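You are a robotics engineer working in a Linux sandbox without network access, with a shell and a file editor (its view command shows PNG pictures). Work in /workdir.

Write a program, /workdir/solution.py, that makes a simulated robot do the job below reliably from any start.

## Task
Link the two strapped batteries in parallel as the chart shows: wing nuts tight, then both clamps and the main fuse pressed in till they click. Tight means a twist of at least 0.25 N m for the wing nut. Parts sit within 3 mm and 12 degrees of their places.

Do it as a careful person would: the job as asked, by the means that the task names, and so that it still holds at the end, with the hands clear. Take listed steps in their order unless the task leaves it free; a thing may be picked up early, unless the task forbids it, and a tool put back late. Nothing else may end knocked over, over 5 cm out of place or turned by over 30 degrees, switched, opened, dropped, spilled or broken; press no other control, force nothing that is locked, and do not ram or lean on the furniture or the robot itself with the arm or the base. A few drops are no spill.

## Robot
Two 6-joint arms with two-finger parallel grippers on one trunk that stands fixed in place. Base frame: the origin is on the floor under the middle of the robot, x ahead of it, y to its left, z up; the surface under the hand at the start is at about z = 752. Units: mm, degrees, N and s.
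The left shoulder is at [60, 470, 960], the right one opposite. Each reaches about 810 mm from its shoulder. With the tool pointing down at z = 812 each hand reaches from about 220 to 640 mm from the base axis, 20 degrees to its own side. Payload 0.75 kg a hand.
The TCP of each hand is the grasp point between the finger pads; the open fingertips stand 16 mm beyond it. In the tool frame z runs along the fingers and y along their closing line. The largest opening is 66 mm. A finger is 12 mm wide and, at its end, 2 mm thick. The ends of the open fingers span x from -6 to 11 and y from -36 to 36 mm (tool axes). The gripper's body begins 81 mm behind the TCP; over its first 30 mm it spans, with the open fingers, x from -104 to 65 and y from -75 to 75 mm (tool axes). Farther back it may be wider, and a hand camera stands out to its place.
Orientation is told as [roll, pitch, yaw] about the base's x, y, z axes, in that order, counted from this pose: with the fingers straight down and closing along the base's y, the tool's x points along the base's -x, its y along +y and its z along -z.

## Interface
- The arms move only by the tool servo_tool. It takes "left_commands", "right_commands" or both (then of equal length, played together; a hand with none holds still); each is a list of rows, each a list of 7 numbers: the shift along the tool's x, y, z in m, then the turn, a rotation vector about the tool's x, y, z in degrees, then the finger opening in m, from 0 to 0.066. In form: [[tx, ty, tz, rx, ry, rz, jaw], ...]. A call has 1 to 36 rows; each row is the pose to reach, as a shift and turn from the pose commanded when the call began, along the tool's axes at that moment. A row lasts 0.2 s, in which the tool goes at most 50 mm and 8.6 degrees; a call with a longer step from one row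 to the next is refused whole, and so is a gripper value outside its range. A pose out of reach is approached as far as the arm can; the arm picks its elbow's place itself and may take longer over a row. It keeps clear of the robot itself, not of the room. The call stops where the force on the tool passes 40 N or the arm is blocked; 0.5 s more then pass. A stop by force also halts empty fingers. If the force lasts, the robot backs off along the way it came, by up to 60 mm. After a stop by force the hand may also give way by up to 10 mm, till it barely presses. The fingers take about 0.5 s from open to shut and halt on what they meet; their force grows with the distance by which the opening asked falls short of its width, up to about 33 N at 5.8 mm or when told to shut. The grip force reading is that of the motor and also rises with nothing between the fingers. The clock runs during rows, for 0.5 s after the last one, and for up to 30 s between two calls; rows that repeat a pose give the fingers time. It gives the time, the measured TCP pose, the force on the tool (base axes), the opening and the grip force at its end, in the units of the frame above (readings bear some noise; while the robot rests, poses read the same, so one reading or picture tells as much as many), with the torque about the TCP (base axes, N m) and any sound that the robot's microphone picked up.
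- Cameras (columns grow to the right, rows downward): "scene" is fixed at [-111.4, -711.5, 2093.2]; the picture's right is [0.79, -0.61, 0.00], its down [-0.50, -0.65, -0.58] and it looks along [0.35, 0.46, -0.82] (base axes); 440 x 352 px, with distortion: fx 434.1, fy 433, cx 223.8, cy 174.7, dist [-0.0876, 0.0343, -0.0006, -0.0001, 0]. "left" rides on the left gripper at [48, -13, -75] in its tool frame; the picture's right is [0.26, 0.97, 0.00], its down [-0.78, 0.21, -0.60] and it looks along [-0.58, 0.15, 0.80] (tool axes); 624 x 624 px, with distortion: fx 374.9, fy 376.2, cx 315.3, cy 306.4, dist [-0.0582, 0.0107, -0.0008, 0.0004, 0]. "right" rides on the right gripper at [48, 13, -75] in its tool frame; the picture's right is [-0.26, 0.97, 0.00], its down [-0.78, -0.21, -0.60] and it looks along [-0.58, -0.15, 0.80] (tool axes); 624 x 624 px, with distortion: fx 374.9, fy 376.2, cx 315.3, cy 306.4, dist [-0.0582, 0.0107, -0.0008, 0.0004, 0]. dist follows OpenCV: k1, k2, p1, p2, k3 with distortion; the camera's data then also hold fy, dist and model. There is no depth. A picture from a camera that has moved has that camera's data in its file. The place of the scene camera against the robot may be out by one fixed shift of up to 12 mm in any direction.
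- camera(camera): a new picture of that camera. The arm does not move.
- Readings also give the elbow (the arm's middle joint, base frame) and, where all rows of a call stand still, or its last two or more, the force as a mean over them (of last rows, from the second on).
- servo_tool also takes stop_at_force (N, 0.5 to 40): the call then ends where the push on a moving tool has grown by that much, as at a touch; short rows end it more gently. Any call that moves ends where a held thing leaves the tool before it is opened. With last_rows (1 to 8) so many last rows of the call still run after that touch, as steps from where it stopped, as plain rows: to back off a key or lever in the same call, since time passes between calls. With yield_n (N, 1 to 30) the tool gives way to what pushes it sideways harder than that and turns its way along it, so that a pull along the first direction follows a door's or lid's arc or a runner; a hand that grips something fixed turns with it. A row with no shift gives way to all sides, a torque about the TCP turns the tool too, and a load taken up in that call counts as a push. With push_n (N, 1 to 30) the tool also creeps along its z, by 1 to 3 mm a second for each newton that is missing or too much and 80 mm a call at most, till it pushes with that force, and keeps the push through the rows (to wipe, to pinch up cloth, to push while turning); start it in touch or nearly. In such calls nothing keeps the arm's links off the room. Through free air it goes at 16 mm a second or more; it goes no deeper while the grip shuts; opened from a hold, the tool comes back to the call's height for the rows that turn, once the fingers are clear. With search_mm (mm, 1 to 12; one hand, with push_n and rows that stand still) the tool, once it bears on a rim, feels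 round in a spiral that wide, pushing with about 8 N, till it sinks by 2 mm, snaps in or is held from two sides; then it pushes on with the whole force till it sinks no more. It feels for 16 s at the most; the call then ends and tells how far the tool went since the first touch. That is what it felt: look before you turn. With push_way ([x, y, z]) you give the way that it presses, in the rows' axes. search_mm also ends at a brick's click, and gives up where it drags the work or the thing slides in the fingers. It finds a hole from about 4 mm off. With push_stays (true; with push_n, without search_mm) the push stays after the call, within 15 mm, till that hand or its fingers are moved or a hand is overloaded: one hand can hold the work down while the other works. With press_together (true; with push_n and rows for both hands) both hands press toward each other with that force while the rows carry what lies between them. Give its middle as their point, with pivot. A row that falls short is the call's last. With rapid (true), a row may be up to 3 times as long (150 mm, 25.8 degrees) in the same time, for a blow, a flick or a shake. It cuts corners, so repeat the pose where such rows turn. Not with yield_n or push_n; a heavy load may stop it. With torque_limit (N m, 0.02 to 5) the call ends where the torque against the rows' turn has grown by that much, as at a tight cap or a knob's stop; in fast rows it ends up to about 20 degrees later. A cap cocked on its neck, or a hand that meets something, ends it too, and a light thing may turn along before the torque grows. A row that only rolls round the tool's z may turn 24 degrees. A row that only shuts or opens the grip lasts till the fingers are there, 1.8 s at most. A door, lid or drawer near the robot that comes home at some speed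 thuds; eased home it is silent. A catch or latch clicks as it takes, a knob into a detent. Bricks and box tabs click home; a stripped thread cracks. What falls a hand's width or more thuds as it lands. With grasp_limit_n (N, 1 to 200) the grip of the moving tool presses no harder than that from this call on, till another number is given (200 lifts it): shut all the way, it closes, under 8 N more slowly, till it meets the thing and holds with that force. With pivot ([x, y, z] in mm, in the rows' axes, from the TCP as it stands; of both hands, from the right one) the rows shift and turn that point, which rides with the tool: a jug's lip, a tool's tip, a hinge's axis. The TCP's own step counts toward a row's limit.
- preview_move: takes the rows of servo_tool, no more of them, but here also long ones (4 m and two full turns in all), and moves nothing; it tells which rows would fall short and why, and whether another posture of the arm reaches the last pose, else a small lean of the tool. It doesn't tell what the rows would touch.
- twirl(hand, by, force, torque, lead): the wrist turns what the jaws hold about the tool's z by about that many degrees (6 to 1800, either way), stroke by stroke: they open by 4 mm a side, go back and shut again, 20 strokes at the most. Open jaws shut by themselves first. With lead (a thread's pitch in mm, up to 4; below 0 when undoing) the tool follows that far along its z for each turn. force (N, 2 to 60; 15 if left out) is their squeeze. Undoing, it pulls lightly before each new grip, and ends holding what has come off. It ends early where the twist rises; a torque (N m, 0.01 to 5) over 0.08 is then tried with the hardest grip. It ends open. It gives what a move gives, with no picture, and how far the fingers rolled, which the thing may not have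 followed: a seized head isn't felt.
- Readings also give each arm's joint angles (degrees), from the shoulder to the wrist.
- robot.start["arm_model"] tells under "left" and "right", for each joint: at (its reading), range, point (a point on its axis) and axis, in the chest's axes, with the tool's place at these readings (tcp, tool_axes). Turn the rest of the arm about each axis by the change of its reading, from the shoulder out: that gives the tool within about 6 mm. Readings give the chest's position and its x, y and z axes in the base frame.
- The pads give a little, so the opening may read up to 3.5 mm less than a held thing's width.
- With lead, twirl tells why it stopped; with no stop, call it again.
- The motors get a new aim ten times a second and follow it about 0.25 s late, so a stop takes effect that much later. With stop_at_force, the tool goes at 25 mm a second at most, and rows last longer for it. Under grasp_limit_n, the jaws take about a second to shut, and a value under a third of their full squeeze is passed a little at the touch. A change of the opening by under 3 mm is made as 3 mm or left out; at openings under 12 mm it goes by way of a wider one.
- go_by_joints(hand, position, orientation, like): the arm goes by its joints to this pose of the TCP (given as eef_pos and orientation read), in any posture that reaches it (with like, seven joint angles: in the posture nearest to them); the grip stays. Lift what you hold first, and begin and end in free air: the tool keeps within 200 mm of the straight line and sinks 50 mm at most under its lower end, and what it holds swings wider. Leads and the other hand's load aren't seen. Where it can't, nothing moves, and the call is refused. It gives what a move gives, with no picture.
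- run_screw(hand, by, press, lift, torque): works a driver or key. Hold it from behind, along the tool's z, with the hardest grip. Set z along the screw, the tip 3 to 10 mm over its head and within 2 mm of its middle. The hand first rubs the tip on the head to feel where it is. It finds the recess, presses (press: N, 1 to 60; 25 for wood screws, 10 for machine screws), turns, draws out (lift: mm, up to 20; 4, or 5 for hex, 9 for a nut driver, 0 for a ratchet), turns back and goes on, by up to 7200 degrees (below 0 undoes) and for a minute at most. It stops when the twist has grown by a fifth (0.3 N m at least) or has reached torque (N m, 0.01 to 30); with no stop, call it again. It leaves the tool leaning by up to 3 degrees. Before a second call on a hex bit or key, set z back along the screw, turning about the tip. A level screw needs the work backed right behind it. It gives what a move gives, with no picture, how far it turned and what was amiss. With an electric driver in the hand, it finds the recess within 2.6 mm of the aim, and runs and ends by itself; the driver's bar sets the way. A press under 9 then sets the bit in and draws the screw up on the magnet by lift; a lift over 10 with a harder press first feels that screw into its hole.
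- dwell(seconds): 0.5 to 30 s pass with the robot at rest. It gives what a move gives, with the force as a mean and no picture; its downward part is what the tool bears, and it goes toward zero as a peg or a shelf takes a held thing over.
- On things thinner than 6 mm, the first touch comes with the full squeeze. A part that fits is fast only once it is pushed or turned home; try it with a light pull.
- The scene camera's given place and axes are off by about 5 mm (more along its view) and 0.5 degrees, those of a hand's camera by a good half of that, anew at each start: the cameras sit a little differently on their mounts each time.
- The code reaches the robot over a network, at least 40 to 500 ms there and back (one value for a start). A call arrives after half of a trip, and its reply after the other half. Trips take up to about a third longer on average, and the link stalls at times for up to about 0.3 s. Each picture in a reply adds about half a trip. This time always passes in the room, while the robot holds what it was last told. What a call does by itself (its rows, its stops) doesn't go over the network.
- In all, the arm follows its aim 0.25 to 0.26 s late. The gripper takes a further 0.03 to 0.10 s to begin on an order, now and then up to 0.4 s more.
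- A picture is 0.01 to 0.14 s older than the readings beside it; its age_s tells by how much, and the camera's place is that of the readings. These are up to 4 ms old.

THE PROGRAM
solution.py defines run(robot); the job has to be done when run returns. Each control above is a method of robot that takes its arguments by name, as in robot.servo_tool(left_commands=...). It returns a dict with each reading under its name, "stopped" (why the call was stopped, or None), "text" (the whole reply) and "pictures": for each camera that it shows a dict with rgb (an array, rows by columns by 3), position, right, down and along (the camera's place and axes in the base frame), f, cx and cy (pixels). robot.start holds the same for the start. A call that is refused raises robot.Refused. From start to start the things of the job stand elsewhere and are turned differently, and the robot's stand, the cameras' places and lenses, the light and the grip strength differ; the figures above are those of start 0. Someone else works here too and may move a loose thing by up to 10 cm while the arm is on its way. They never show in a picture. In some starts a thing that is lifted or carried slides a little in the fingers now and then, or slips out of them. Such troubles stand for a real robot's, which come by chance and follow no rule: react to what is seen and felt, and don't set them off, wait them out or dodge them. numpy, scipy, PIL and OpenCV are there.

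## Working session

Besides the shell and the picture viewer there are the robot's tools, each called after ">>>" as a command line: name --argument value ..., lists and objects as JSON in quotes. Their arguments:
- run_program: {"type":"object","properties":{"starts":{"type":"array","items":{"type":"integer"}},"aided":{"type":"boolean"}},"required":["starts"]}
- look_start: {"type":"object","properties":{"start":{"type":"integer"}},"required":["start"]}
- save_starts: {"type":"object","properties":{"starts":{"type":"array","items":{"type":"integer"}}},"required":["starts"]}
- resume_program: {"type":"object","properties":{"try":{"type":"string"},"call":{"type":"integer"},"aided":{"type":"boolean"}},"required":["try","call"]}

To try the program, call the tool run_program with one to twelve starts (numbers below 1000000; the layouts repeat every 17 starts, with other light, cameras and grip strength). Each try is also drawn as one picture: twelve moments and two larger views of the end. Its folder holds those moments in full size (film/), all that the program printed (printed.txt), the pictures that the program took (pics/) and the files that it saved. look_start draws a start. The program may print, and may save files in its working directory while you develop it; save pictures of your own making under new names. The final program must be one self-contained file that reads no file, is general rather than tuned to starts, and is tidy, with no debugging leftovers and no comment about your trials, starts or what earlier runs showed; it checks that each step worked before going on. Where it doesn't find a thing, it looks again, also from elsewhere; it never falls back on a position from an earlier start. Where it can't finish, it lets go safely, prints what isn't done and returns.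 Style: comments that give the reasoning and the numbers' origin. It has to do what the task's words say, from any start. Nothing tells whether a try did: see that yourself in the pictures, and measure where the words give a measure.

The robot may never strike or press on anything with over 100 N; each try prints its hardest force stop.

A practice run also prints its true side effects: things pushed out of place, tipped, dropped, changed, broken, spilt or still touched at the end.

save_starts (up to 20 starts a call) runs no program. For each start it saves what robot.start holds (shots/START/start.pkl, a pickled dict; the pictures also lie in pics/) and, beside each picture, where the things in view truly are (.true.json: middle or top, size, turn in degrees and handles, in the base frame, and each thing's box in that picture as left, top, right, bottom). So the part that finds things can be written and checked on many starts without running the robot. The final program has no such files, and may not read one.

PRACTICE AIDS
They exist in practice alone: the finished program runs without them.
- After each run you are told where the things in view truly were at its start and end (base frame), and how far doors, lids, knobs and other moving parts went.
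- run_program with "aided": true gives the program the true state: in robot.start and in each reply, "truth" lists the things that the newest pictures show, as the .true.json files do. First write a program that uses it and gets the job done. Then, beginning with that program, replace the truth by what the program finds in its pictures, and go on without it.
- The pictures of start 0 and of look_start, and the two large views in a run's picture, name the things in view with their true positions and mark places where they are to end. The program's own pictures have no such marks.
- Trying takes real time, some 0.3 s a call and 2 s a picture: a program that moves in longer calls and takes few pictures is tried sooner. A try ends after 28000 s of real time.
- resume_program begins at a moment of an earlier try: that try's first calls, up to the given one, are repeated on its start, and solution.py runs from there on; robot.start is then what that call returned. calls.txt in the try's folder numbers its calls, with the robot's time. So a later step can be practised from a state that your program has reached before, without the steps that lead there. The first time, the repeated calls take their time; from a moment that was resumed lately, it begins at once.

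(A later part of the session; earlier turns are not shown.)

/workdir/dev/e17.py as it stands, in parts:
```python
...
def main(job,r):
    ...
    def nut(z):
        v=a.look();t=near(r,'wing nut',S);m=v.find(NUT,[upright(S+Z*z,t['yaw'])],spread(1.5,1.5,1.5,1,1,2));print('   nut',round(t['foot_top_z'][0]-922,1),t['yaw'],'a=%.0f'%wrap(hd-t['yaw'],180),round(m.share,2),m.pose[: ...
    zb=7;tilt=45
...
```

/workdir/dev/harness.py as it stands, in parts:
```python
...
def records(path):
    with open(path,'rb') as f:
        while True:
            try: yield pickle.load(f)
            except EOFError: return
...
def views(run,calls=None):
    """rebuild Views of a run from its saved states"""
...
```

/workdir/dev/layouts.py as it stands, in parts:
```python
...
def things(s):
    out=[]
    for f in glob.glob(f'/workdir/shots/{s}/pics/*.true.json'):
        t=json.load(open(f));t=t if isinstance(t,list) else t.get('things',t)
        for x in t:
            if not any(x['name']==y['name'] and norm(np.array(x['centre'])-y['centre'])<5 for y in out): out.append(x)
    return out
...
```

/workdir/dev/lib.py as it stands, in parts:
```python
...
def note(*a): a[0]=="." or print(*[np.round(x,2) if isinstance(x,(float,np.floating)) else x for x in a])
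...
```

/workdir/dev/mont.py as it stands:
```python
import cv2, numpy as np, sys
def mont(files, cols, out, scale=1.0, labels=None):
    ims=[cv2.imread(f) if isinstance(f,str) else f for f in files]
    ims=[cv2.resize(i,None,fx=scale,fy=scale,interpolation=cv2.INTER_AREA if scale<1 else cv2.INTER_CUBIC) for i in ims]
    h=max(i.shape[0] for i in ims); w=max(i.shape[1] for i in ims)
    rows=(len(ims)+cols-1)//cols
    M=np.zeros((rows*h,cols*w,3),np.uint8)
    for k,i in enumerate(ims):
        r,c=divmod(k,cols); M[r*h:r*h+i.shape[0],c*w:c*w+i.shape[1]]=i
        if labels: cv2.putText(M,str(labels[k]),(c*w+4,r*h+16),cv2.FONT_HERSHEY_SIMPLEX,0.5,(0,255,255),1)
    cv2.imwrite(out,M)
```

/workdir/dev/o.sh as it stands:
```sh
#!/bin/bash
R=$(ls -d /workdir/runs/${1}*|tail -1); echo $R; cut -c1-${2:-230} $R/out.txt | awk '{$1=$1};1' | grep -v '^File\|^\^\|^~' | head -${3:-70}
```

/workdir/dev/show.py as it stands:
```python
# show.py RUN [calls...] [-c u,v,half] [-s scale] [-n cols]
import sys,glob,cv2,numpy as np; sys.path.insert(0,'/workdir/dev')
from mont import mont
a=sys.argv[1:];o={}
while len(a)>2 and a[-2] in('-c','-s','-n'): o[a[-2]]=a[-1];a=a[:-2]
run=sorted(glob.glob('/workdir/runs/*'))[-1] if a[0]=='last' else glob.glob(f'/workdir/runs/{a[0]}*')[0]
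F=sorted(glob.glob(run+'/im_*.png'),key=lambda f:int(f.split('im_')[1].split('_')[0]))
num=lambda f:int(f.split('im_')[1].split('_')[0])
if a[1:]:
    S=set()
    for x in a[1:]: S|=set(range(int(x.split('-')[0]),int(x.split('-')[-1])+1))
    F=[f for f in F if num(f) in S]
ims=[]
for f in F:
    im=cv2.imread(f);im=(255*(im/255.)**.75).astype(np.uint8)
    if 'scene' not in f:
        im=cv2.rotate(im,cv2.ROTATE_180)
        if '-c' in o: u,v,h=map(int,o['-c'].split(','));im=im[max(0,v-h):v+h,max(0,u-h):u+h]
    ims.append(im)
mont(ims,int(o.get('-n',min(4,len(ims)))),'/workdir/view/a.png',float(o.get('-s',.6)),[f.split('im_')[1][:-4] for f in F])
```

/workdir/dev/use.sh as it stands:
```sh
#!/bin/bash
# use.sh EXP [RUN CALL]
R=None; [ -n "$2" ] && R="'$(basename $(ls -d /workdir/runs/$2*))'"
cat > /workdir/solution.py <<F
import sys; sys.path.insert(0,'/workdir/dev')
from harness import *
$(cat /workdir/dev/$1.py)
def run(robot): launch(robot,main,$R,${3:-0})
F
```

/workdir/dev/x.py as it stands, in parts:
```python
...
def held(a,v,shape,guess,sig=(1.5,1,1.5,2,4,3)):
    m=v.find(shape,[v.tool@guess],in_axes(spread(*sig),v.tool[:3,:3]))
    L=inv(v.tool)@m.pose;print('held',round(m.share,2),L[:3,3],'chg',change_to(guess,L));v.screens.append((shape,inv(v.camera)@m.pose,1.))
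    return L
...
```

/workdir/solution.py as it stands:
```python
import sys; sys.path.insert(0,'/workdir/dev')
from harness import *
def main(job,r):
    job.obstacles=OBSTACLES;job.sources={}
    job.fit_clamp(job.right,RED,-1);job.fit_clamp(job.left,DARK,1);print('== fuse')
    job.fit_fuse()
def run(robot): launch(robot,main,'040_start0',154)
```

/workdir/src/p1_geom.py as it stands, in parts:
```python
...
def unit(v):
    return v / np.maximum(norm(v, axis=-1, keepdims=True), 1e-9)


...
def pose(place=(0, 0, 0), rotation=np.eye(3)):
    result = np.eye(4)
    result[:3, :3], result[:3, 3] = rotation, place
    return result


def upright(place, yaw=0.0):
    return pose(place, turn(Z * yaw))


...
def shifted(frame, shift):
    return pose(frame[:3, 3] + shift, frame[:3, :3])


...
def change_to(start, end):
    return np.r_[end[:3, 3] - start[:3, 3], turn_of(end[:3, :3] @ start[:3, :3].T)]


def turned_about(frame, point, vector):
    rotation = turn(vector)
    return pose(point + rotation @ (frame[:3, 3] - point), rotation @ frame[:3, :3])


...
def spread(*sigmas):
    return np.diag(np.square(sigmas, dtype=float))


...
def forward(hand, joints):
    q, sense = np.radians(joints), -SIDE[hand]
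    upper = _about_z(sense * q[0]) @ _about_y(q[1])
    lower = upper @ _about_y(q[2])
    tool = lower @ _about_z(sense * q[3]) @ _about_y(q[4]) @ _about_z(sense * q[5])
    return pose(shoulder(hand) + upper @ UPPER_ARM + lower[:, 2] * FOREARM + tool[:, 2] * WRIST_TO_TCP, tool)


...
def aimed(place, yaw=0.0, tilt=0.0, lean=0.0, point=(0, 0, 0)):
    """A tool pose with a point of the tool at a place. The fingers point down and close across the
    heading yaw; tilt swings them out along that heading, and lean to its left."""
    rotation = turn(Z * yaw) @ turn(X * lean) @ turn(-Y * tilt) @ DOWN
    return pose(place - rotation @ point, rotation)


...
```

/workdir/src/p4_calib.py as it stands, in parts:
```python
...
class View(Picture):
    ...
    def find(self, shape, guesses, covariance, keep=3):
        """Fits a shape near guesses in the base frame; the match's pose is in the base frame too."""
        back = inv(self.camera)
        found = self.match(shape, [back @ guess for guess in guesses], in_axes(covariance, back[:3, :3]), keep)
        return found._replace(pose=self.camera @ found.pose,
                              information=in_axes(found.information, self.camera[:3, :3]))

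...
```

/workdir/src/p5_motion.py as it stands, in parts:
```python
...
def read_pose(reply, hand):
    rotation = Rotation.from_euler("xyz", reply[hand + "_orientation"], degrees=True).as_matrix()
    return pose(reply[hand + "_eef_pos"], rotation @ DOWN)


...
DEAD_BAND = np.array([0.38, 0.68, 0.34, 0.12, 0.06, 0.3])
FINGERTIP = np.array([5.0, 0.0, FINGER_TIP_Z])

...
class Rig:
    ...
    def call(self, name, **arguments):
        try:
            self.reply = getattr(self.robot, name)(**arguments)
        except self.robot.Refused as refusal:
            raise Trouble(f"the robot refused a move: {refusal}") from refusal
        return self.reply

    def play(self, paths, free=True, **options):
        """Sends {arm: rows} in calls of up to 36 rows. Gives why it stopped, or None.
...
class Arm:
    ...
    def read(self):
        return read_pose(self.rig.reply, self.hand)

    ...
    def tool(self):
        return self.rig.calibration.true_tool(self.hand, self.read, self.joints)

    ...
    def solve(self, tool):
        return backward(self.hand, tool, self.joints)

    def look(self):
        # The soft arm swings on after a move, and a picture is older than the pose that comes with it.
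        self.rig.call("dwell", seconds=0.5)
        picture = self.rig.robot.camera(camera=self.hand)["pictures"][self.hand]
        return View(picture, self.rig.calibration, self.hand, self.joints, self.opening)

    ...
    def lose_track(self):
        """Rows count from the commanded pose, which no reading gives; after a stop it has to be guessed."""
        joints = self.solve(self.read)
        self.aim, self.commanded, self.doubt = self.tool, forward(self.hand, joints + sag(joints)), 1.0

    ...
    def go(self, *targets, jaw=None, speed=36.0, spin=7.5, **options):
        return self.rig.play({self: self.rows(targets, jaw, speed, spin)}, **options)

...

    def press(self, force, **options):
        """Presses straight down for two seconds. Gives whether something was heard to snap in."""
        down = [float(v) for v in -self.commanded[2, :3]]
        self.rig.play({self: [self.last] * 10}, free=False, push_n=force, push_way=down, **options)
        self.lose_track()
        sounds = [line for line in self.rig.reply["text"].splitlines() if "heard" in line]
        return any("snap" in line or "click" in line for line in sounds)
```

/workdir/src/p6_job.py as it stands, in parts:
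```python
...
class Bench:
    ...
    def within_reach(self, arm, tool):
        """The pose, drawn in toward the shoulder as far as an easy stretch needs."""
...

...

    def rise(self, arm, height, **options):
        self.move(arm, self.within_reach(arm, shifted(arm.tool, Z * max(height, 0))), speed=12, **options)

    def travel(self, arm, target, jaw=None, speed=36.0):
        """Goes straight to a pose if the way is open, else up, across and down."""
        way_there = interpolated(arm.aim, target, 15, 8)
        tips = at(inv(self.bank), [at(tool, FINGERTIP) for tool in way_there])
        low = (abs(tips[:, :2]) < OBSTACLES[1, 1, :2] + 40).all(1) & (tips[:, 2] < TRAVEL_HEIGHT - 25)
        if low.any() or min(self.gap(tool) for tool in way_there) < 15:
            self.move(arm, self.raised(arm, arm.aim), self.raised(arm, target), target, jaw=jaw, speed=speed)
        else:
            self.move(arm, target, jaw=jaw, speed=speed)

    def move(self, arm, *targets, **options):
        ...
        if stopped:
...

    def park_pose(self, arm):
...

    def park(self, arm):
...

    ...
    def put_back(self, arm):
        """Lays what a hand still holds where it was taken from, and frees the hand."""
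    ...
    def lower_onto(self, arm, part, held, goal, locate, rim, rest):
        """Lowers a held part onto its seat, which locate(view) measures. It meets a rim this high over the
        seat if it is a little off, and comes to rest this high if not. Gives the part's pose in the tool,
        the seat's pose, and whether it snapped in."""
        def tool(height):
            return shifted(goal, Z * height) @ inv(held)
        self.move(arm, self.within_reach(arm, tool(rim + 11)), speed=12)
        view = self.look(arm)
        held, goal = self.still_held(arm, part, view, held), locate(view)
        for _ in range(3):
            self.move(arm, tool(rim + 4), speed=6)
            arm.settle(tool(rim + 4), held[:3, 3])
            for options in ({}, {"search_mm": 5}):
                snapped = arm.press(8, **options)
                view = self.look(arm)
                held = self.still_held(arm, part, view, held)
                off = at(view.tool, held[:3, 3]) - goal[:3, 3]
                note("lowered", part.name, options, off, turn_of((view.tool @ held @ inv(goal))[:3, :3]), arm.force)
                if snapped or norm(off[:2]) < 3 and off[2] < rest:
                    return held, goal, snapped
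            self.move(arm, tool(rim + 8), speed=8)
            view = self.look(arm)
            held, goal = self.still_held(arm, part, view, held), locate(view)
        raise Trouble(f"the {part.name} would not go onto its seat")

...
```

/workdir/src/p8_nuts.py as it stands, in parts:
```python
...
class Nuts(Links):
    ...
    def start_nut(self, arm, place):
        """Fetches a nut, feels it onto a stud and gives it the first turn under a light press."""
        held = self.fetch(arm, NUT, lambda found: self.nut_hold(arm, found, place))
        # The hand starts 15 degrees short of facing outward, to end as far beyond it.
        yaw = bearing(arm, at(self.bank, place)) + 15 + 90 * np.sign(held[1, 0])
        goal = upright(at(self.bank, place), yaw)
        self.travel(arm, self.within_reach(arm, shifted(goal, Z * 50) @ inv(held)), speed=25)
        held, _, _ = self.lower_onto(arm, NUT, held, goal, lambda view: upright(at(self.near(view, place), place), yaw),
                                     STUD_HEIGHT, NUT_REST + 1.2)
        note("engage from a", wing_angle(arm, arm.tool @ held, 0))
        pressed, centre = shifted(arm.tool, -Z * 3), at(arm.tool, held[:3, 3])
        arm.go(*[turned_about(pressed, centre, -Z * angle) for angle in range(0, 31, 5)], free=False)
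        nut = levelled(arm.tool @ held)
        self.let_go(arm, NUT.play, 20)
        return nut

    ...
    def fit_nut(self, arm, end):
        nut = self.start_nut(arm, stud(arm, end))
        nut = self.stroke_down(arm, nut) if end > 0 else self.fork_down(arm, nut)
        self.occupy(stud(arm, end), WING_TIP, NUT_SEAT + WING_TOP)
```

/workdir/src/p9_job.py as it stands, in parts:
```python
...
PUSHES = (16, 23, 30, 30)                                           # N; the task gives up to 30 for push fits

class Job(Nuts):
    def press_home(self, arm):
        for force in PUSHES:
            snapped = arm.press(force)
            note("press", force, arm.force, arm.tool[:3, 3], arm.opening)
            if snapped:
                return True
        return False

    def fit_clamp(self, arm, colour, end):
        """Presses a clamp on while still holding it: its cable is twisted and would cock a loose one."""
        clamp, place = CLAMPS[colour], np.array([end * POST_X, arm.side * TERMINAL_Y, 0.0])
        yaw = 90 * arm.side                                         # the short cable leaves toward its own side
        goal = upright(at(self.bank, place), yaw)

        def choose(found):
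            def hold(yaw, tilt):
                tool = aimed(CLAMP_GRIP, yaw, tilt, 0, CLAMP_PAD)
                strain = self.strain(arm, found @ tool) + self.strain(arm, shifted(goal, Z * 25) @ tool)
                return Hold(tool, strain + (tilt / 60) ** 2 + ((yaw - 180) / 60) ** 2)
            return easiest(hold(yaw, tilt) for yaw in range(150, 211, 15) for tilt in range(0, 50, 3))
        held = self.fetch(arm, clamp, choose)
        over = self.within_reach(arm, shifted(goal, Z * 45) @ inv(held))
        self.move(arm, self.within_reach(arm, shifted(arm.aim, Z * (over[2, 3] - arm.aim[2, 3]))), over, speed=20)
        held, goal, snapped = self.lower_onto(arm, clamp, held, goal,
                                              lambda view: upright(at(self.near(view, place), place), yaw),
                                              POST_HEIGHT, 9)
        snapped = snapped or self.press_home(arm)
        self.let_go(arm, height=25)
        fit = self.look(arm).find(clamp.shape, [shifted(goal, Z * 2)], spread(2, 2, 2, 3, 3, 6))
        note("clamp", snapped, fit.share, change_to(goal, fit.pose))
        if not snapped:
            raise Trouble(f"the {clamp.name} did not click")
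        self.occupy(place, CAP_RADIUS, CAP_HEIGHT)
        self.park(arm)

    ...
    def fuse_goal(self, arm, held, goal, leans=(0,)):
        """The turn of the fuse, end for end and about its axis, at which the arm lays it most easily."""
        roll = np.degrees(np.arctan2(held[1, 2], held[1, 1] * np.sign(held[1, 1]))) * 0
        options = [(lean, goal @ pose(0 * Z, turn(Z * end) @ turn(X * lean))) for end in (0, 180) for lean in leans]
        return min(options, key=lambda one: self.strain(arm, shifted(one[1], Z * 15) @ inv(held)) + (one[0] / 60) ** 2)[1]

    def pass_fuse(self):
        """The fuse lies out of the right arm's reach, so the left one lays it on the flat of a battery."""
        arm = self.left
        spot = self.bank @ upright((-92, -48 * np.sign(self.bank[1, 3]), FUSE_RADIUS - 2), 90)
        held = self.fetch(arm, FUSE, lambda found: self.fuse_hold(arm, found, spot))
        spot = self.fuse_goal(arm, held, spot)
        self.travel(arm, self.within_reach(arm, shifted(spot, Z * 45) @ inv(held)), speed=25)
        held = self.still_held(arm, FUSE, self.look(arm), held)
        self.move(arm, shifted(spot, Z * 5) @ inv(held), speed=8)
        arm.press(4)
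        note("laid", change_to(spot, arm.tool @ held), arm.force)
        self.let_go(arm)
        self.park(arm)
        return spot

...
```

>>> resume_program --try "040_start0" --call 154 --aided true

```text
start 0: the program ran to its end; ended at 390 s after 130 calls; force stops 0; side effects: none; picture: runs/044_start0/film.png
truly, at the start (base frame, mm): red ring lug middle [266.0, -259.0, 746.0], turned -95.0 degrees; red ring lug middle [331.0, -409.0, 746.0], turned 141.0 degrees; black ring lug middle [315.0, 541.0, 746.0], turned -69.0 degrees; black ring lug middle [296.0, 379.0, 746.0], turned 55.0 degrees; wing nut middle [365.0, -215.0, 751.0], turned -33.0 degrees; wing nut middle [363.0, -319.0, 751.0], turned 14.0 degrees; red push-on clamp middle [630.0, -429.0, 752.0], turned 174.0 degrees; wing nut middle [411.0, 356.0, 751.0], turned -22.0 degrees; wing nut middle [363.0, 401.0, 751.0], turned 5.0 degrees; black push-on clamp middle [607.0, 566.0, 752.0], turned 5.0 degrees; main fuse middle [583.0, 501.0, 759.0], turned -3.0 degrees; red link middle [275.0, -344.0, 745.0]
truly, at the end (base frame, mm): red ring lug middle [275.0, 152.0, 929.0], turned -118.0 degrees; red ring lug middle [275.0, -11.0, 929.0], turned 118.0 degrees; black ring lug middle [564.0, 151.0, 929.0], turned -62.0 degrees; black ring lug middle [564.0, -12.0, 929.0], turned 62.0 degrees; wing nut middle [365.0, -215.0, 751.0], turned -33.0 degrees; wing nut middle [363.0, -319.0, 751.0], turned 14.0 degrees; red push-on clamp middle [345.0, -44.0, 935.0], turned -89.0 degrees; wing nut middle [363.0, 401.0, 751.0], turned 5.0 degrees; black push-on clamp middle [495.0, 184.0, 935.0], turned -90.0 degrees; main fuse middle [625.0, -244.0, 783.0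], turned -90.0 degrees; black feed middle [497.0, 341.0, 842.0]; red feed middle [423.0, -201.0, 821.0]; red link middle [250.0, 71.0, 924.0]; fuse rest middle [583.0, 502.0, 746.0], turned -3.0 degrees
```

```bash
cd /workdir; dev/o.sh 044 200 120 | grep -v 'again\|take\|held 0.[789]'
```

```text
/workdir/runs/044_start0
[157 t196] scan red clamp [(0.97, array([ 649., -427.])), (0.26, array([ 632., -421.])), (-0.2, array([ 588., -419.]))]
[164 t206] at grasp [ 0.3 -0.85 0.33 0.03 -0.28 -0.31] [ 4.2 54.6 58.3 -1.5 58.6 9.9] [0.8 0.1 2.1]
[172 t219] held 0.69 62 [ 0.2 0.09 -0.25 -0.03 -0.03 0.49] 31.0
[172 t219] near 0.73 115 [ 1.52 -1.18 0.06]
[179 t226] lowered red clamp {} [ 1.15 0.12 17.91] [-2.14 -0.41 -0.16] [-0.9 -0.9 6.3]
[182 t230] lowered red clamp {'search_mm': 5} [ 0.36 -1.07 4.69] [-0.02 0.17 0.26] [-2.1 -1.7 0.7]
[183 t233] press 16 [-2.6 -4.8 16. ] [344.52 -25.74 952.92] 31.0
[184 t233] < servo_tool heard: snap
[184 t235] press 23 [-5.5 -8.9 23.2] [344.12 -26.54 951.54] 31.2
[188 t239] clamp True 0.8 [-0.41 -1.71 3.62 0.27 0.3 0.52]
[192 t246] scan black clamp [(0.97, array([616., 570.])), (0.38, array([581., 483.])), (0.32, array([590., 558.])), (0.28, array([556., 482.]))]
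[200 t256] at grasp [ 0.82 -0.29 0.5 -0.22 -0.31 -0.39] [-11.2 54.9 57.4 4.1 63.4 -8.2] [ 1.7 -0.4 0.5]
[208 t268] near 0.57 81 [0.62 1.37 0.41]
[215 t275] lowered black clamp {} [ 0.29 -0.13 2.71] [-1.84 0.13 -0.37] [ 5.1 -1.3 7.4]
[216 t275] < servo_tool heard: snap
[216 t278] press 16 [-0.3 0.3 15.1] [492.67 168.89 950.42] 31.2
[220 t281] clamp True 0.73 [-0.6 0.3 1.88 -0.95 1.81 -0.24]
[221 t285] == fuse
[224 t287] scan fuse holder [(0.74, array([ 630., -239.])), (0.18, array([ 614., -232.])), (0.17, array([ 600., -239.])), (0.11, array([ 615., -243.]))]
[231 t299] scan fuse [(0.62, array([582., 506.])), (0.54, array([572., 502.])), (0.31, array([589., 493.])), (0.24, array([616., 353.]))]
[238 t308] at grasp [ 0.06 0.26 0.78 0.35 0.11 -0.12] [-4.4 48.5 70.5 2.6 60.6 -7.9] [-3.3 0.6 3.1]
[247 t324] laid [-0.41 -0.49 -1.93 -0. 0.28 -0.19] [-1.1 2.4 1.6]
[260 t341] at grasp [-0.46 -0.07 -1.5 0.15 -0.05 0.11] [ 59.5 37.9 56.5 5.3 77.5 -33. ] [1.8 0.3 1.4]
[264 t344] seat [-15.69 0. 179.32]
[268 t353] holder 0.55 59.68 [ 0.03 -0.38 1.51 0.06 0.41 0.23]
[274 t359] lowered fuse {} [0.93 0.76 7.86] [ 0.24 0.17 -0.22] [-5.5 -2.1 10.2]
[275 t359] < servo_tool the right tool went since the first touch: [-0.2, -0.5, -5.3]
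[277 t377] lowered fuse {'search_mm': 5} [1.22 0.54 1.86] [ 2.11 -1.07 -0.01] [-11.5 -6.1 12.9]
[278 t380] press 16 [-15.4 -6.8 17.2] [ 624.35 -238.71 786.39] 20.7
[279 t380] < servo_tool heard: snap
[279 t382] press 23 [-16.9 -8.7 23.9] [ 624.82 -238.33 785.08] 20.7
[283 t386] fuse True 0.67 [ 0.84 1.01 0.37 -0.11 0. -0.19]
[284 t390] real 206
```

```bash
cd /workdir; python3 dev/show.py 044 245 259 268 274 277 283 -s 0.55 -n 3
```

```text
(no output)
```

View /workdir/view/a.png

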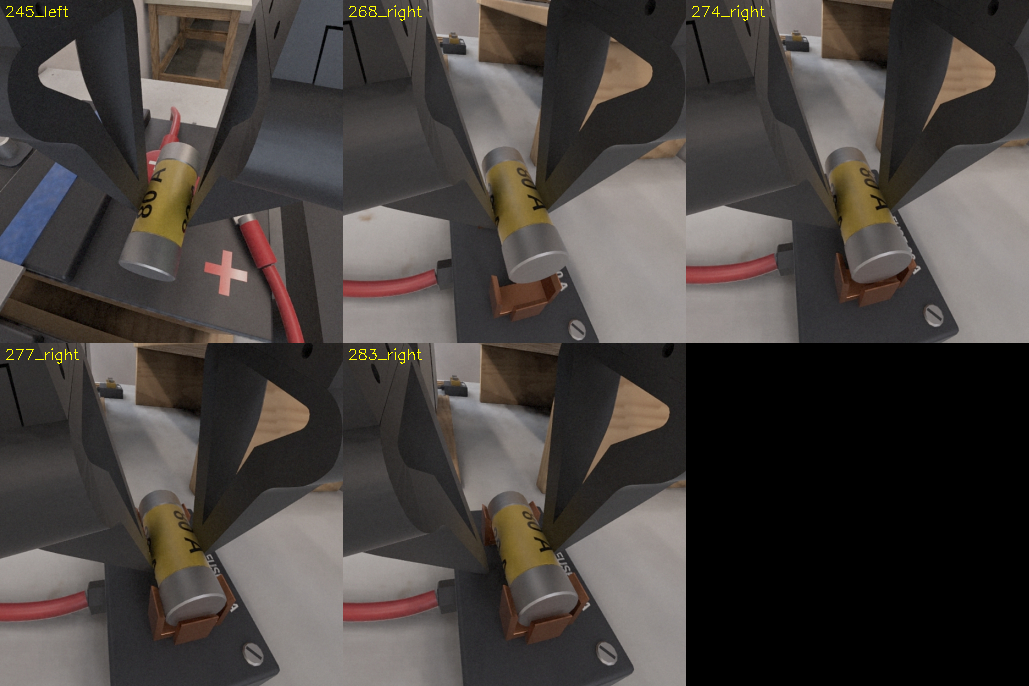

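```bash
cd /workdir/dev; cat > t10.py <<'E'
from harness import *
for v in views('044',[259,268,274,277,283]):
    t=[x for x in v.truth if 'fuse' in x['name']]
    print(v.n,[(x['name'],x['centre'],x.get('foot_top_z'),x.get('tilt')) for x in t],'pad',at(v.tool,[4,0,11]))
    if v.n==283:
        c=np.array(t[0]['centre'])
        for z in(0,-4,-8):
            f=v.find(FUSE.shape,[upright(c+Z*z,90)],spread(2,2,2,3,3,3));print(f.share,f.pose[:3,3])
        for z in (762,768):
            f=v.find(HOLDER.shape,[upright([626,-243,z],0)],spread(2,2,3,1,1,2));print('holder',f.share,f.pose[:3,3])
E
python3 t10.py
```

```text
268 [('main fuse', [625.0, -243.0, 802.0], [790.0, 813.0], 2), ('fuse rest', [583.0, 502.0, 746.0], [740.0, 753.0], 0)] pad [ 626.34 -238.36  797.31]
274 [('main fuse', [625.0, -244.0, 786.0], [774.0, 798.0], 2), ('fuse rest', [583.0, 502.0, 746.0], [740.0, 753.0], 0)] pad [ 626.74 -239.77  781.46]
277 [('main fuse', [625.0, -245.0, 781.0], [768.0, 793.0], 4), ('fuse rest', [583.0, 502.0, 746.0], [740.0, 753.0], 0)] pad [ 626.92 -240.35  775.84]
283 [('main fuse', [625.0, -244.0, 779.0], [767.0, 791.0], 3), ('fuse rest', [583.0, 502.0, 746.0], [740.0, 753.0], 0)] pad [ 623.78 -238.98  774.09]
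0.6621119681126464 [ 626.33 -239.7   775.73]
0.6624372314341744 [ 626.34 -239.67  775.69]
0.6628207138568389 [ 626.35 -239.65  775.66]
holder 0.5027631761234758 [ 625.88 -240.7   760.92]
holder 0.502217954833282 [ 625.86 -240.7   760.96]
```

```bash
cd /workdir; cat > dev/e29.py <<'E'
def main(job,r):
    a=job.right
    def t(l): print(l,[(x['centre'],x.get('foot_top_z'),x['yaw'],x.get('tilt')) for x in r.things('main fuse')])
    for k in range(3): a.look();t('stay');job.rig.call('dwell',seconds=2)
    job.rise(a,40);a.look();t('up')
    job.travel(a,job.within_reach(a,aimed(np.array([560,-250,860.]),10,20)));a.look();t('side');job.rig.call('dwell',seconds=5);a.look();t('side')
E
dev/use.sh e29 044_start0 283
```

```text
(no output)
```

>>> resume_program --try "044_start0" --call 283 --aided true

```text
start 0: the program ran to its end; ended at 410 s after 18 calls; force stops 0; side effects: none; picture: runs/045_start0/film.png
truly, at the start (base frame, mm): red ring lug middle [266.0, -259.0, 746.0], turned -95.0 degrees; red ring lug middle [331.0, -409.0, 746.0], turned 141.0 degrees; black ring lug middle [315.0, 541.0, 746.0], turned -69.0 degrees; black ring lug middle [296.0, 379.0, 746.0], turned 55.0 degrees; wing nut middle [365.0, -215.0, 751.0], turned -33.0 degrees; wing nut middle [363.0, -319.0, 751.0], turned 14.0 degrees; red push-on clamp middle [630.0, -429.0, 752.0], turned 174.0 degrees; wing nut middle [411.0, 356.0, 751.0], turned -22.0 degrees; wing nut middle [363.0, 401.0, 751.0], turned 5.0 degrees; black push-on clamp middle [607.0, 566.0, 752.0], turned 5.0 degrees; main fuse middle [583.0, 501.0, 759.0], turned -3.0 degrees; red link middle [275.0, -344.0, 745.0]
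truly, at the end (base frame, mm): red ring lug middle [275.0, 152.0, 929.0], turned -118.0 degrees; red ring lug middle [275.0, -11.0, 929.0], turned 118.0 degrees; black ring lug middle [564.0, 151.0, 929.0], turned -62.0 degrees; black ring lug middle [564.0, -12.0, 929.0], turned 62.0 degrees; wing nut middle [363.0, -319.0, 751.0], turned 14.0 degrees; red push-on clamp middle [345.0, -44.0, 935.0], turned -89.0 degrees; wing nut middle [411.0, 356.0, 751.0], turned -22.0 degrees; wing nut middle [363.0, 401.0, 751.0], turned 5.0 degrees; black push-on clamp middle [495.0, 184.0, 935.0], turned -90.0 degrees; main fuse middle [625.0, -244.0, 779.0], turned -90.0 degrees; red feed middle [423.0, -201.0, 821.0]; black feed middle [497.0, 341.0, 842.0]; black link middle [590.0, 70.0, 924.0]; red link middle [250.0, 71.0, 924.0]; battery chart middle [789.0, 70.0, 1003.0], turned -90.0 degrees; fuse rest middle [583.0, 502.0, 746.0], turned -3.0 degrees
```

```bash
cd /workdir; dev/o.sh 045 200 120; python3 dev/show.py 045 -s 0.6 -n 3
```

```text
/workdir/runs/045_start0
[285 t388] stay [([625.0, -244.0, 779.0], [767.0, 791.0], -90.0, 3)]
[288 t391] stay [([625.0, -244.0, 779.0], [767.0, 791.0], -90.0, 3)]
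[291 t395] stay [([625.0, -244.0, 779.0], [767.0, 791.0], -90.0, 3)]
[295 t400] up [([625.0, -244.0, 779.0], [767.0, 792.0], -90.0, 6)]
[298 t404] side [([625.0, -244.0, 779.0], [767.0, 792.0], -90.0, 6)]
[301 t410] side [([625.0, -244.0, 779.0], [767.0, 792.0], -90.0, 6)]
[301 t410] real 19
```

View /workdir/view/a.png

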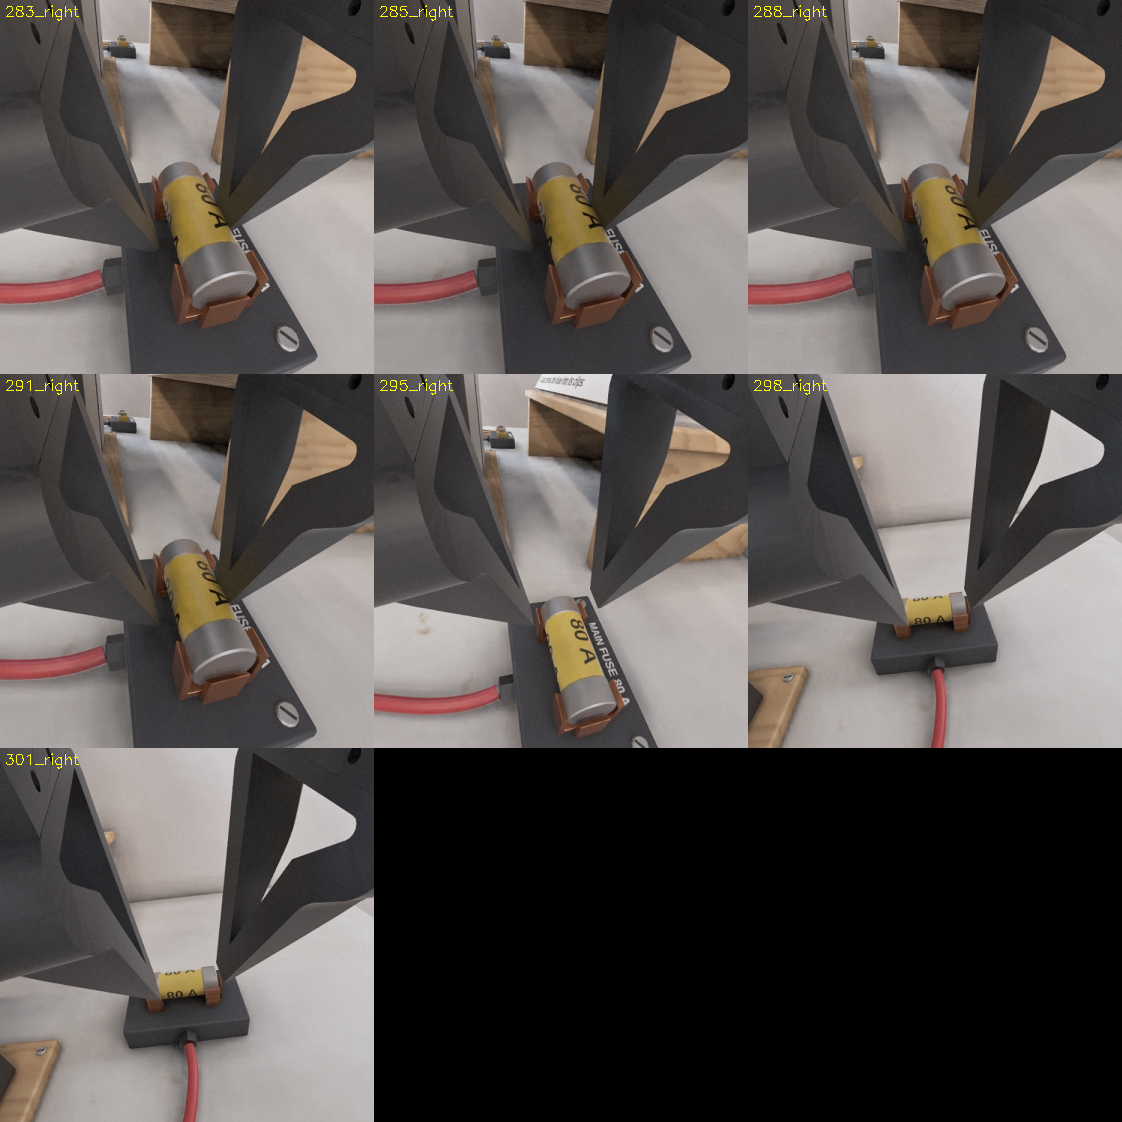

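```bash
cd /workdir/dev; cat > t11.py <<'E'
from harness import *
run=sorted(glob.glob(f'/workdir/runs/{sys.argv[1]}*'))[0];h=sys.argv[2]
S=set()
for x in sys.argv[3:]: S|=set(range(int(x.split('-')[0]),int(x.split('-')[-1])+1))
for n,name,a,r in records(run+'/log2.pkl'):
    if n in S and name!='camera':
        rows=a.get(h+'_commands');l=np.array(rows[-1]) if rows else None
        print(n,name[:5],{k:v for k,v in a.items() if k not in(h+'_commands','push_way')},'' if l is None else (len(rows),(read_pose(r,h)[:3,:3]@l[:3]*1000).round(1).tolist(),round(l[6]*1000)),r[h+'_eef_pos'],r[h+'_contact_force'],r[h+'_gripper_width'],r['stopped'] or '')
E
python3 t11.py 044 right 176-187 271-284; python3 t11.py 044 left 212-219
```

```text
176 servo {} (1, [-1.6, -1.2, -0.8], 0) [347.0, -30.0, 971.2] [-1.1, -1.2, -1.4] 31.0 
177 servo {'push_n': 8} (10, [0.0, 0.0, 0.0], 0) [347.4, -29.6, 968.4] [-0.2, -1.8, 6.2] 31.0 
178 dwell {'seconds': 0.5}  [347.4, -29.6, 968.4] [-0.9, -0.9, 6.3] 31.0 
180 servo {'push_n': 8, 'search_mm': 5} (10, [-0.0, 0.0, 0.0], 0) [346.7, -30.8, 955.0] [-1.7, -2.9, 3.0] 31.0 stopped in row 10 (right hand): it sank and bears again, or is held from two sides; the commanded pose is now the measured one
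181 dwell {'seconds': 0.5}  [346.6, -30.9, 955.1] [-2.1, -1.7, 0.7] 31.0 
183 servo {'push_n': 16} (10, [-0.0, 0.0, 0.0], 0) [346.6, -30.8, 954.6] [-2.6, -4.8, 16.0] 31.0 
184 servo {'push_n': 23} (10, [-0.0, -0.0, -0.0], 0) [346.2, -31.6, 953.2] [-5.5, -8.9, 23.2] 31.2 
185 servo {} (1, [-0.0, 0.0, 0.0], 45) [345.9, -31.9, 953.3] [-1.6, -2.5, -0.2] 45.0 
186 servo {} (3, [0.8, 1.1, 33.2], 45) [345.5, -32.3, 955.9] [-2.5, -2.9, -1.3] 45.0 
187 dwell {'seconds': 0.5}  [345.7, -32.1, 956.7] [-2.4, -3.5, -0.7] 45.0 
271 servo {} (1, [-3.0, 0.9, -2.1], 0) [624.5, -244.4, 804.0] [-3.1, -0.8, 1.1] 20.7 
272 servo {'push_n': 8} (10, [0.0, -0.0, -0.0], 0) [624.6, -243.9, 795.4] [-5.7, -2.6, 9.4] 20.7 
273 dwell {'seconds': 0.5}  [624.6, -243.9, 795.3] [-5.5, -2.1, 10.2] 20.7 
275 servo {'push_n': 8, 'search_mm': 5} (10, [-0.0, 0.0, -0.0], 0) [624.3, -244.7, 789.9] [-13.7, -6.4, 12.6] 20.7 
276 dwell {'seconds': 0.5}  [624.3, -244.7, 789.8] [-11.5, -6.1, 12.9] 20.7 
278 servo {'push_n': 16} (10, [-0.0, -0.0, -0.0], 0) [624.6, -244.7, 788.9] [-15.4, -6.8, 17.2] 20.7 
279 servo {'push_n': 23} (10, [0.0, 0.0, -0.0], 0) [625.1, -244.3, 787.6] [-16.9, -8.7, 23.9] 20.7 
280 servo {} (1, [-0.0, -0.0, 0.0], 28) [624.2, -244.2, 788.1] [-2.4, 0.1, 0.3] 27.7 
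281 servo {} (3, [3.0, 1.1, 39.6], 28) [621.7, -243.7, 788.0] [6.2, 1.8, -2.4] 27.7 
282 dwell {'seconds': 0.5}  [621.5, -243.4, 788.3] [7.0, 1.6, -2.4] 27.7 
284 servo {} (14, [-113.1, 234.8, 363.0], 28) [328.2, -430.4, 1072.0] [-0.1, 0.3, -2.8] 27.7 
212 servo {} (1, [-1.8, 1.0, -2.9], 0) [493.1, 163.6, 967.9] [4.4, -3.5, 0.0] 31.2 
213 servo {'push_n': 8} (10, [-0.0, 0.0, 0.0], 0) [492.8, 164.1, 952.3] [5.7, -3.1, 8.3] 31.2 
214 dwell {'seconds': 0.5}  [492.9, 164.0, 952.3] [5.1, -1.3, 7.4] 31.2 
216 servo {'push_n': 16} (10, [0.0, 0.0, 0.0], 0) [492.3, 164.5, 950.9] [-0.3, 0.3, 15.1] 31.2 
217 servo {} (1, [-0.0, -0.0, 0.0], 45) [492.0, 164.4, 937.3] [-0.5, 0.6, 1.9] 45.0 
218 servo {} (1, [0.3, 0.4, 19.4], 45) [489.4, 166.1, 952.4] [-6.3, 5.0, -1.5] 45.0 
219 dwell {'seconds': 0.5}  [489.1, 166.3, 953.4] [-6.6, 4.9, -1.4] 45.0 
```

```bash
cd /workdir
python3 - <<'E'
p='src/p5_motion.py';s=open(p).read()
old=s[s.index('    def press('):]
new='''    def straight_down(self):
        """The way to lead a hand that can't move, so that it presses straight down: the one in which
        the springy joints would give under such a force."""
        joints = self.solve(self.read)
        tips = np.array([forward(self.hand, joints + step)[:3, 3] for step in np.r_[np.eye(6), np.zeros((1, 6))]])
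        levers = tips[:6] - tips[6]
        return unit((SOFTNESS * (levers @ -Z)) @ levers)

    def press(self, force, along=-Z, **options):
        """Presses for two seconds and keeps the pressure. Gives whether something was heard to snap in."""
        self.rig.play({self: [self.last] * 10}, free=False, push_n=force,
                      push_way=[float(v) for v in along @ self.commanded[:3, :3]], **options)
        self.lose_track()
        sounds = [line for line in self.rig.reply["text"].splitlines() if "heard" in line]
        return any("snap" in line or "click" in line for line in sounds)

    def ease(self, along=-Z):
        """Takes a pressure off. Till then the command lies centimetres below the hand."""
        self.press(1, along)
'''
s=s.replace(old,new)
s=s.replace("FINGERTIP = np.array","SOFTNESS = np.array([6, 1, 1, 6, 6, 20])                # against the second joint's, from the same fit\nFINGERTIP = np.array")
open(p,'w').write(s)

p='src/p6_job.py';s=open(p).read()
old=s[s.index('    def rise('):s.index('    def travel(')]
new='''    def rise(self, arm, height):
        """Lifts the hand off the work, and makes sure that it got there before it goes on sideways."""
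        target = self.within_reach(arm, shifted(arm.tool, Z * max(height, 0)))
        for _ in range(3):
            self.move(arm, target, speed=12)
            if arm.tool[2, 3] > target[2, 3] - 6:
                break

'''
s=s.replace(old,new)
s=s.replace('''            self.move(arm, tool(rim + 8), speed=8)
''','''            arm.ease()
            self.move(arm, tool(rim + 8), speed=8)
''')
open(p,'w').write(s)

p='src/p8_nuts.py';s=open(p).read()
s=s.replace('''        pressed, centre = shifted(arm.tool, -Z * 3), at(arm.tool, held[:3, 3])
        arm.go(*[turned_about(pressed, centre, -Z * angle) for angle in range(0, 31, 5)], free=False)
''','''        pressed, centre = shifted(arm.tool, -Z * 2), at(arm.tool, held[:3, 3])
        arm.go(*[turned_about(pressed, centre, -Z * angle) for angle in range(0, 31, 5)], free=False)
        arm.ease()
''')
open(p,'w').write(s)

p='src/p9_job.py';s=open(p).read()
old=s[s.index('    def press_home'):s.index('    def fit_clamp')]
new='''    def press_home(self, arm, snapped):
        """Presses a held part harder and harder till it is heard to snap in."""
        along = arm.straight_down()
        for force in PUSHES:
            if not snapped:
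                snapped = arm.press(force, along)
                note("press", force, along, arm.force, arm.tool[:3, 3], arm.opening)
        arm.ease(along)
        note("eased", arm.force, arm.tool[:3, 3])
        return snapped

'''
s=s.replace(old,new).replace("snapped = snapped or self.press_home(arm)","snapped = self.press_home(arm, snapped)")
s=s.replace("        roll = np.degrees(np.arctan2(held[1, 2], held[1, 1] * np.sign(held[1, 1]))) * 0\n","")
s=s.replace('''        arm.press(4)
''','''        arm.press(3)
        arm.ease()
''')
s+='''
    def clear(self):
        """Frees both hands and takes them out of the way."""
        for arm in (self.left, self.right):
            if arm in self.sources or norm(change_to(arm.tool, self.park_pose(arm))) > 40:
                try:
                    self.put_back(arm)
                    self.park(arm)
                except Trouble as trouble:
                    print(f"The {arm.hand} hand is not clear: {trouble}.")

    def do(self):
        left, right = self.left, self.right
        steps = [("finding the batteries", self.calibrate),
                 ("the red link on the right + stud", self.first_ring, right, RED, -1),
                 ("the red link on the left + stud", self.second_ring, left, RED, -1),
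                 ("the black link on the left - stud", self.first_ring, left, DARK, 1),
                 ("the black link on the right - stud", self.second_ring, right, DARK, 1),
                 ("the nut on the right - stud", self.fit_nut, right, 1),
                 ("the nut on the right + stud", self.fit_nut, right, -1),
                 ("the nut on the left - stud", self.fit_nut, left, 1),
                 ("the nut on the left + stud", self.fit_nut, left, -1),
                 ("the red clamp", self.fit_clamp, right, RED, -1),
                 ("the black clamp", self.fit_clamp, left, DARK, 1),
                 ("the fuse", self.fit_fuse)]
        while self.done < len(steps):
            name, step, *arguments = steps[self.done]
            for _ in range(3):
                try:
                    note("==", name)
                    step(*arguments)
                    break
                except Trouble as trouble:
                    print(f"Trouble with {name}: {trouble}.")
                    self.clear()
            else:
                print("Not done: " + "; ".join(step[0] for step in steps[self.done:]) + ".")
                return
            self.done += 1
        print("All done.")


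def run(robot):
    Job(robot).do()
'''
s=s.replace("class Job(Nuts):\n","class Job(Nuts):\n    done = 0\n\n")
open(p,'w').write(s)
p='src/p8_nuts.py';s=open(p).read()
s=s.replace('''NUT_SEAT + WING_TOP)
''','''NUT_SEAT + WING_TOP)
        self.park(arm)
''');open(p,'w').write(s)
E
cat > dev/all.py <<'E'
def main(job,r): job.do()
E
cat > dev/s.sh <<'E'
#!/bin/bash
# short summary of runs
for R in /workdir/runs/${1}*; do echo "## $(basename $R) $(tail -1 $R/out.txt)"; grep -i 'trouble\|Not done\|All done\|Error\|REFUSED\|not taken\|thud\|left the tool\|blocked\|out of reach\|passed its limit\|not clear\|crack' $R/out.txt | cut -c1-${2:-150} | head -${3:-12}; done
E
chmod +x dev/s.sh; dev/use.sh all; python3 -c "import solution"
```

```text
(no output)
```

>>> run_program --starts '[2,14,15,11]' --aided true

```text
start 2: the program ran to its end; ended at 942 s after 564 calls; force stops 1, the hardest at 40 N; side effects: none; picture: runs/046_start2/film.png
truly, at the start (base frame, mm): red ring lug middle [364.0, -407.0, 746.0], turned -104.0 degrees; red ring lug middle [404.0, -566.0, 746.0], turned 132.0 degrees; black ring lug middle [324.0, 412.0, 746.0], turned -53.0 degrees; black ring lug middle [350.0, 251.0, 746.0], turned 71.0 degrees; wing nut middle [431.0, -415.0, 751.0], turned 30.0 degrees; wing nut middle [289.0, -345.0, 751.0], turned 38.0 degrees; red push-on clamp middle [634.0, -577.0, 752.0], turned -180.0 degrees; wing nut middle [482.0, 190.0, 751.0], turned -2.0 degrees; wing nut middle [409.0, 189.0, 751.0], turned -13.0 degrees; black push-on clamp middle [620.0, 457.0, 752.0], turned -8.0 degrees; main fuse middle [568.0, 318.0, 759.0], turned -5.0 degrees
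truly, at the end (base frame, mm): red ring lug middle [325.0, 2.0, 929.0], turned -118.0 degrees; red ring lug middle [325.0, -161.0, 929.0], turned 118.0 degrees; black ring lug middle [614.0, 0.0, 929.0], turned -64.0 degrees; black ring lug middle [616.0, -163.0, 929.0], turned 57.0 degrees; wing nut middle [435.0, -430.0, 747.0], turned 20.0 degrees; wing nut middle [605.0, -180.0, 937.0], turned -123.0 degrees; red push-on clamp middle [634.0, -577.0, 752.0], turned -180.0 degrees; black push-on clamp middle [620.0, 457.0, 752.0], turned -8.0 degrees; main fuse middle [568.0, 318.0, 759.0], turned -5.0 degrees; red feed middle [519.0, -477.0, 745.0]; red link middle [299.0, -80.0, 924.0]; black feed middle [537.0, 342.0, 745.0]; fuse rest middle [567.0, 316.0, 746.0], turned -5.0 degrees

start 14: the program ran to its end; ended at 1451 s after 960 calls; force stops 0; side effects: none; picture: runs/046_start14/film.png
truly, at the start (base frame, mm): red ring lug middle [332.0, -189.0, 746.0], turned -106.0 degrees; red ring lug middle [366.0, -349.0, 746.0], turned 130.0 degrees; black ring lug middle [311.0, 579.0, 746.0], turned -52.0 degrees; black ring lug middle [340.0, 418.0, 746.0], turned 72.0 degrees; wing nut middle [389.0, -151.0, 751.0], turned 22.0 degrees; wing nut middle [450.0, -172.0, 751.0], turned 13.0 degrees; red push-on clamp middle [686.0, -364.0, 752.0], turned 174.0 degrees; wing nut middle [480.0, 425.0, 751.0], turned 22.0 degrees; black push-on clamp middle [606.0, 629.0, 752.0], turned -6.0 degrees
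truly, at the end (base frame, mm): red ring lug middle [326.0, 39.0, 929.0], turned 118.0 degrees; black ring lug middle [614.0, 202.0, 929.0], turned -63.0 degrees; wing nut middle [335.0, 20.0, 937.0], turned 123.0 degrees; red push-on clamp middle [395.0, 6.0, 935.0], turned -89.0 degrees; wing nut middle [335.0, 220.0, 937.0], turned 180.0 degrees; black push-on clamp middle [545.0, 234.0, 935.0], turned -89.0 degrees; main fuse middle [675.0, -195.0, 780.0], turned -90.0 degrees; black feed middle [536.0, 382.0, 839.0]; red link middle [299.0, 120.0, 929.0]; red feed middle [475.0, -152.0, 824.0]

start 15: the program ran to its end; ended at 248 s after 163 calls; force stops 0; side effects: none; picture: runs/046_start15/film.png
truly, at the start (base frame, mm): red ring lug middle [384.0, -225.0, 746.0], turned -115.0 degrees; red ring lug middle [393.0, -388.0, 746.0], turned 121.0 degrees; black ring lug middle [349.0, 504.0, 746.0], turned -43.0 degrees; black ring lug middle [403.0, 350.0, 746.0], turned 81.0 degrees; wing nut middle [491.0, -220.0, 751.0], turned -6.0 degrees; wing nut middle [481.0, -293.0, 751.0], turned 47.0 degrees; red push-on clamp middle [723.0, -402.0, 752.0], turned -174.0 degrees; wing nut middle [603.0, 326.0, 751.0], turned 10.0 degrees; wing nut middle [480.0, 374.0, 751.0], turned 47.0 degrees; main fuse middle [654.0, 485.0, 759.0], turned -31.0 degrees; red link middle [363.0, -308.0, 745.0]; black link middle [400.0, 436.0, 745.0]
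truly, at the end (base frame, mm): red ring lug middle [375.0, 152.0, 929.0], turned -118.0 degrees; red ring lug middle [376.0, -11.0, 929.0], turned 118.0 degrees; black ring lug middle [660.0, 151.0, 932.0], turned -76.0 degrees; black ring lug middle [575.0, 67.0, 910.0], turned -8.0 degrees; wing nut middle [491.0, -220.0, 751.0], turned -6.0 degrees; wing nut middle [481.0, -293.0, 751.0], turned 47.0 degrees; red push-on clamp middle [723.0, -402.0, 752.0], turned -174.0 degrees; black push-on clamp middle [697.0, 591.0, 752.0], turned 5.0 degrees; main fuse middle [654.0, 485.0, 759.0], turned -31.0 degrees; red link middle [350.0, 70.0, 924.0]; black feed middle [595.0, 476.0, 745.0]; red feed middle [587.0, -328.0, 745.0]

start 11: the program ran to its end; ended at 440 s after 196 calls; force stops 0; side effects: none; picture: runs/046_start11/film.png
truly, at the start (base frame, mm): red ring lug middle [316.0, -365.0, 746.0], turned -113.0 degrees; red ring lug middle [331.0, -527.0, 746.0], turned 123.0 degrees; black ring lug middle [391.0, 412.0, 746.0], turned -86.0 degrees; black ring lug middle [326.0, 262.0, 746.0], turned 39.0 degrees; wing nut middle [436.0, -362.0, 751.0], turned -28.0 degrees; wing nut middle [532.0, -468.0, 751.0], turned 22.0 degrees; red push-on clamp middle [676.0, -544.0, 752.0], turned 174.0 degrees; wing nut middle [290.0, 196.0, 751.0], turned -27.0 degrees; wing nut middle [348.0, 169.0, 751.0], turned 45.0 degrees; black push-on clamp middle [619.0, 450.0, 752.0], turned 6.0 degrees; main fuse middle [608.0, 349.0, 759.0], turned 1.0 degrees; black link middle [382.0, 326.0, 745.0]; red link middle [298.0, -448.0, 745.0]
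truly, at the end (base frame, mm): red ring lug middle [368.0, -335.0, 749.0], turned 1.0 degrees; red ring lug middle [509.0, -404.0, 765.0], turned 118.0 degrees; black ring lug middle [391.0, 412.0, 746.0], turned -86.0 degrees; black ring lug middle [326.0, 262.0, 746.0], turned 39.0 degrees; wing nut middle [445.0, -390.0, 747.0], turned 26.0 degrees; wing nut middle [532.0, -468.0, 751.0], turned 22.0 degrees; red push-on clamp middle [676.0, -544.0, 752.0], turned 174.0 degrees; wing nut middle [290.0, 196.0, 751.0], turned -27.0 degrees; wing nut middle [348.0, 169.0, 751.0], turned 45.0 degrees; black push-on clamp middle [619.0, 450.0, 752.0], turned 6.0 degrees; main fuse middle [608.0, 349.0, 759.0], turned 1.0 degrees; black link middle [382.0, 326.0, 745.0]; red link middle [453.0, -348.0, 749.0]; red feed middle [537.0, -464.0, 745.0]; black feed middle [534.0, 327.0, 745.0]; fuse rest middle [608.0, 347.0, 746.0], turned 1.0 degrees
```

```bash
cd /workdir; dev/s.sh 046
```

```text
## 046_start11 [196 t440] real 404
[55 t85]   < servo_tool heard: thud | stopped in row 4 (right hand): the held thing left the tool; the commanded pose is now the measured one
[55 t87] Trouble with the red link on the right + stud: the right arm was stopped: stopped in row 4 (right hand): the held thing left the tool; the co
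[124 t256] Trouble with the red link on the right + stud: the red lug was not picked up.
[193 t430] Trouble with the red link on the right + stud: the red lug was not picked up.
[196 t440] Not done: the red link on the right + stud; the red link on the left + stud; the black link on the left - stud; the black link on the right
## 046_start14 [960 t1451] real 1254
[209 t292]   < servo_tool right hand out of reach, approached as far as the arm can: row 8 (row 8: joint 6 at its end (1 is at the shoulder); short by
[212 t298]   < servo_tool right hand out of reach, approached as far as the arm can: row 4 (row 4: the arm can't take that pose from this posture; sho
[960 t1451] All done.
## 046_start15 [163 t248] real 226
[136 t201] Trouble with the black link on the right - stud: the free black lug was not picked up.
[148 t221] Trouble with the black link on the right - stud: the free black lug was not picked up.
[160 t240] Trouble with the black link on the right - stud: the free black lug was not picked up.
[163 t248] Not done: the black link on the right - stud; the nut on the right - stud; the nut on the right + stud; the nut on the left - stud; the nut
## 046_start2 [564 t942] real 851
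[126 t202] not taken 29.4
[456 t729]   < servo_tool stopped in row 4 (right hand): the force on the tool passed its limit at 40 N (the readings are from after the stop); the co
[456 t730] Trouble with the nut on the right - stud: the right arm was stopped: stopped in row 4 (right hand): the force on the tool passed its limit 
[517 t862] Trouble with the nut on the right - stud: the wing nut slipped out.
[561 t936] Trouble with the nut on the right - stud: the wing nut was not picked up.
[564 t942] Not done: the nut on the right - stud; the nut on the right + stud; the nut on the left - stud; the nut on the left + stud; the red clamp; 
```

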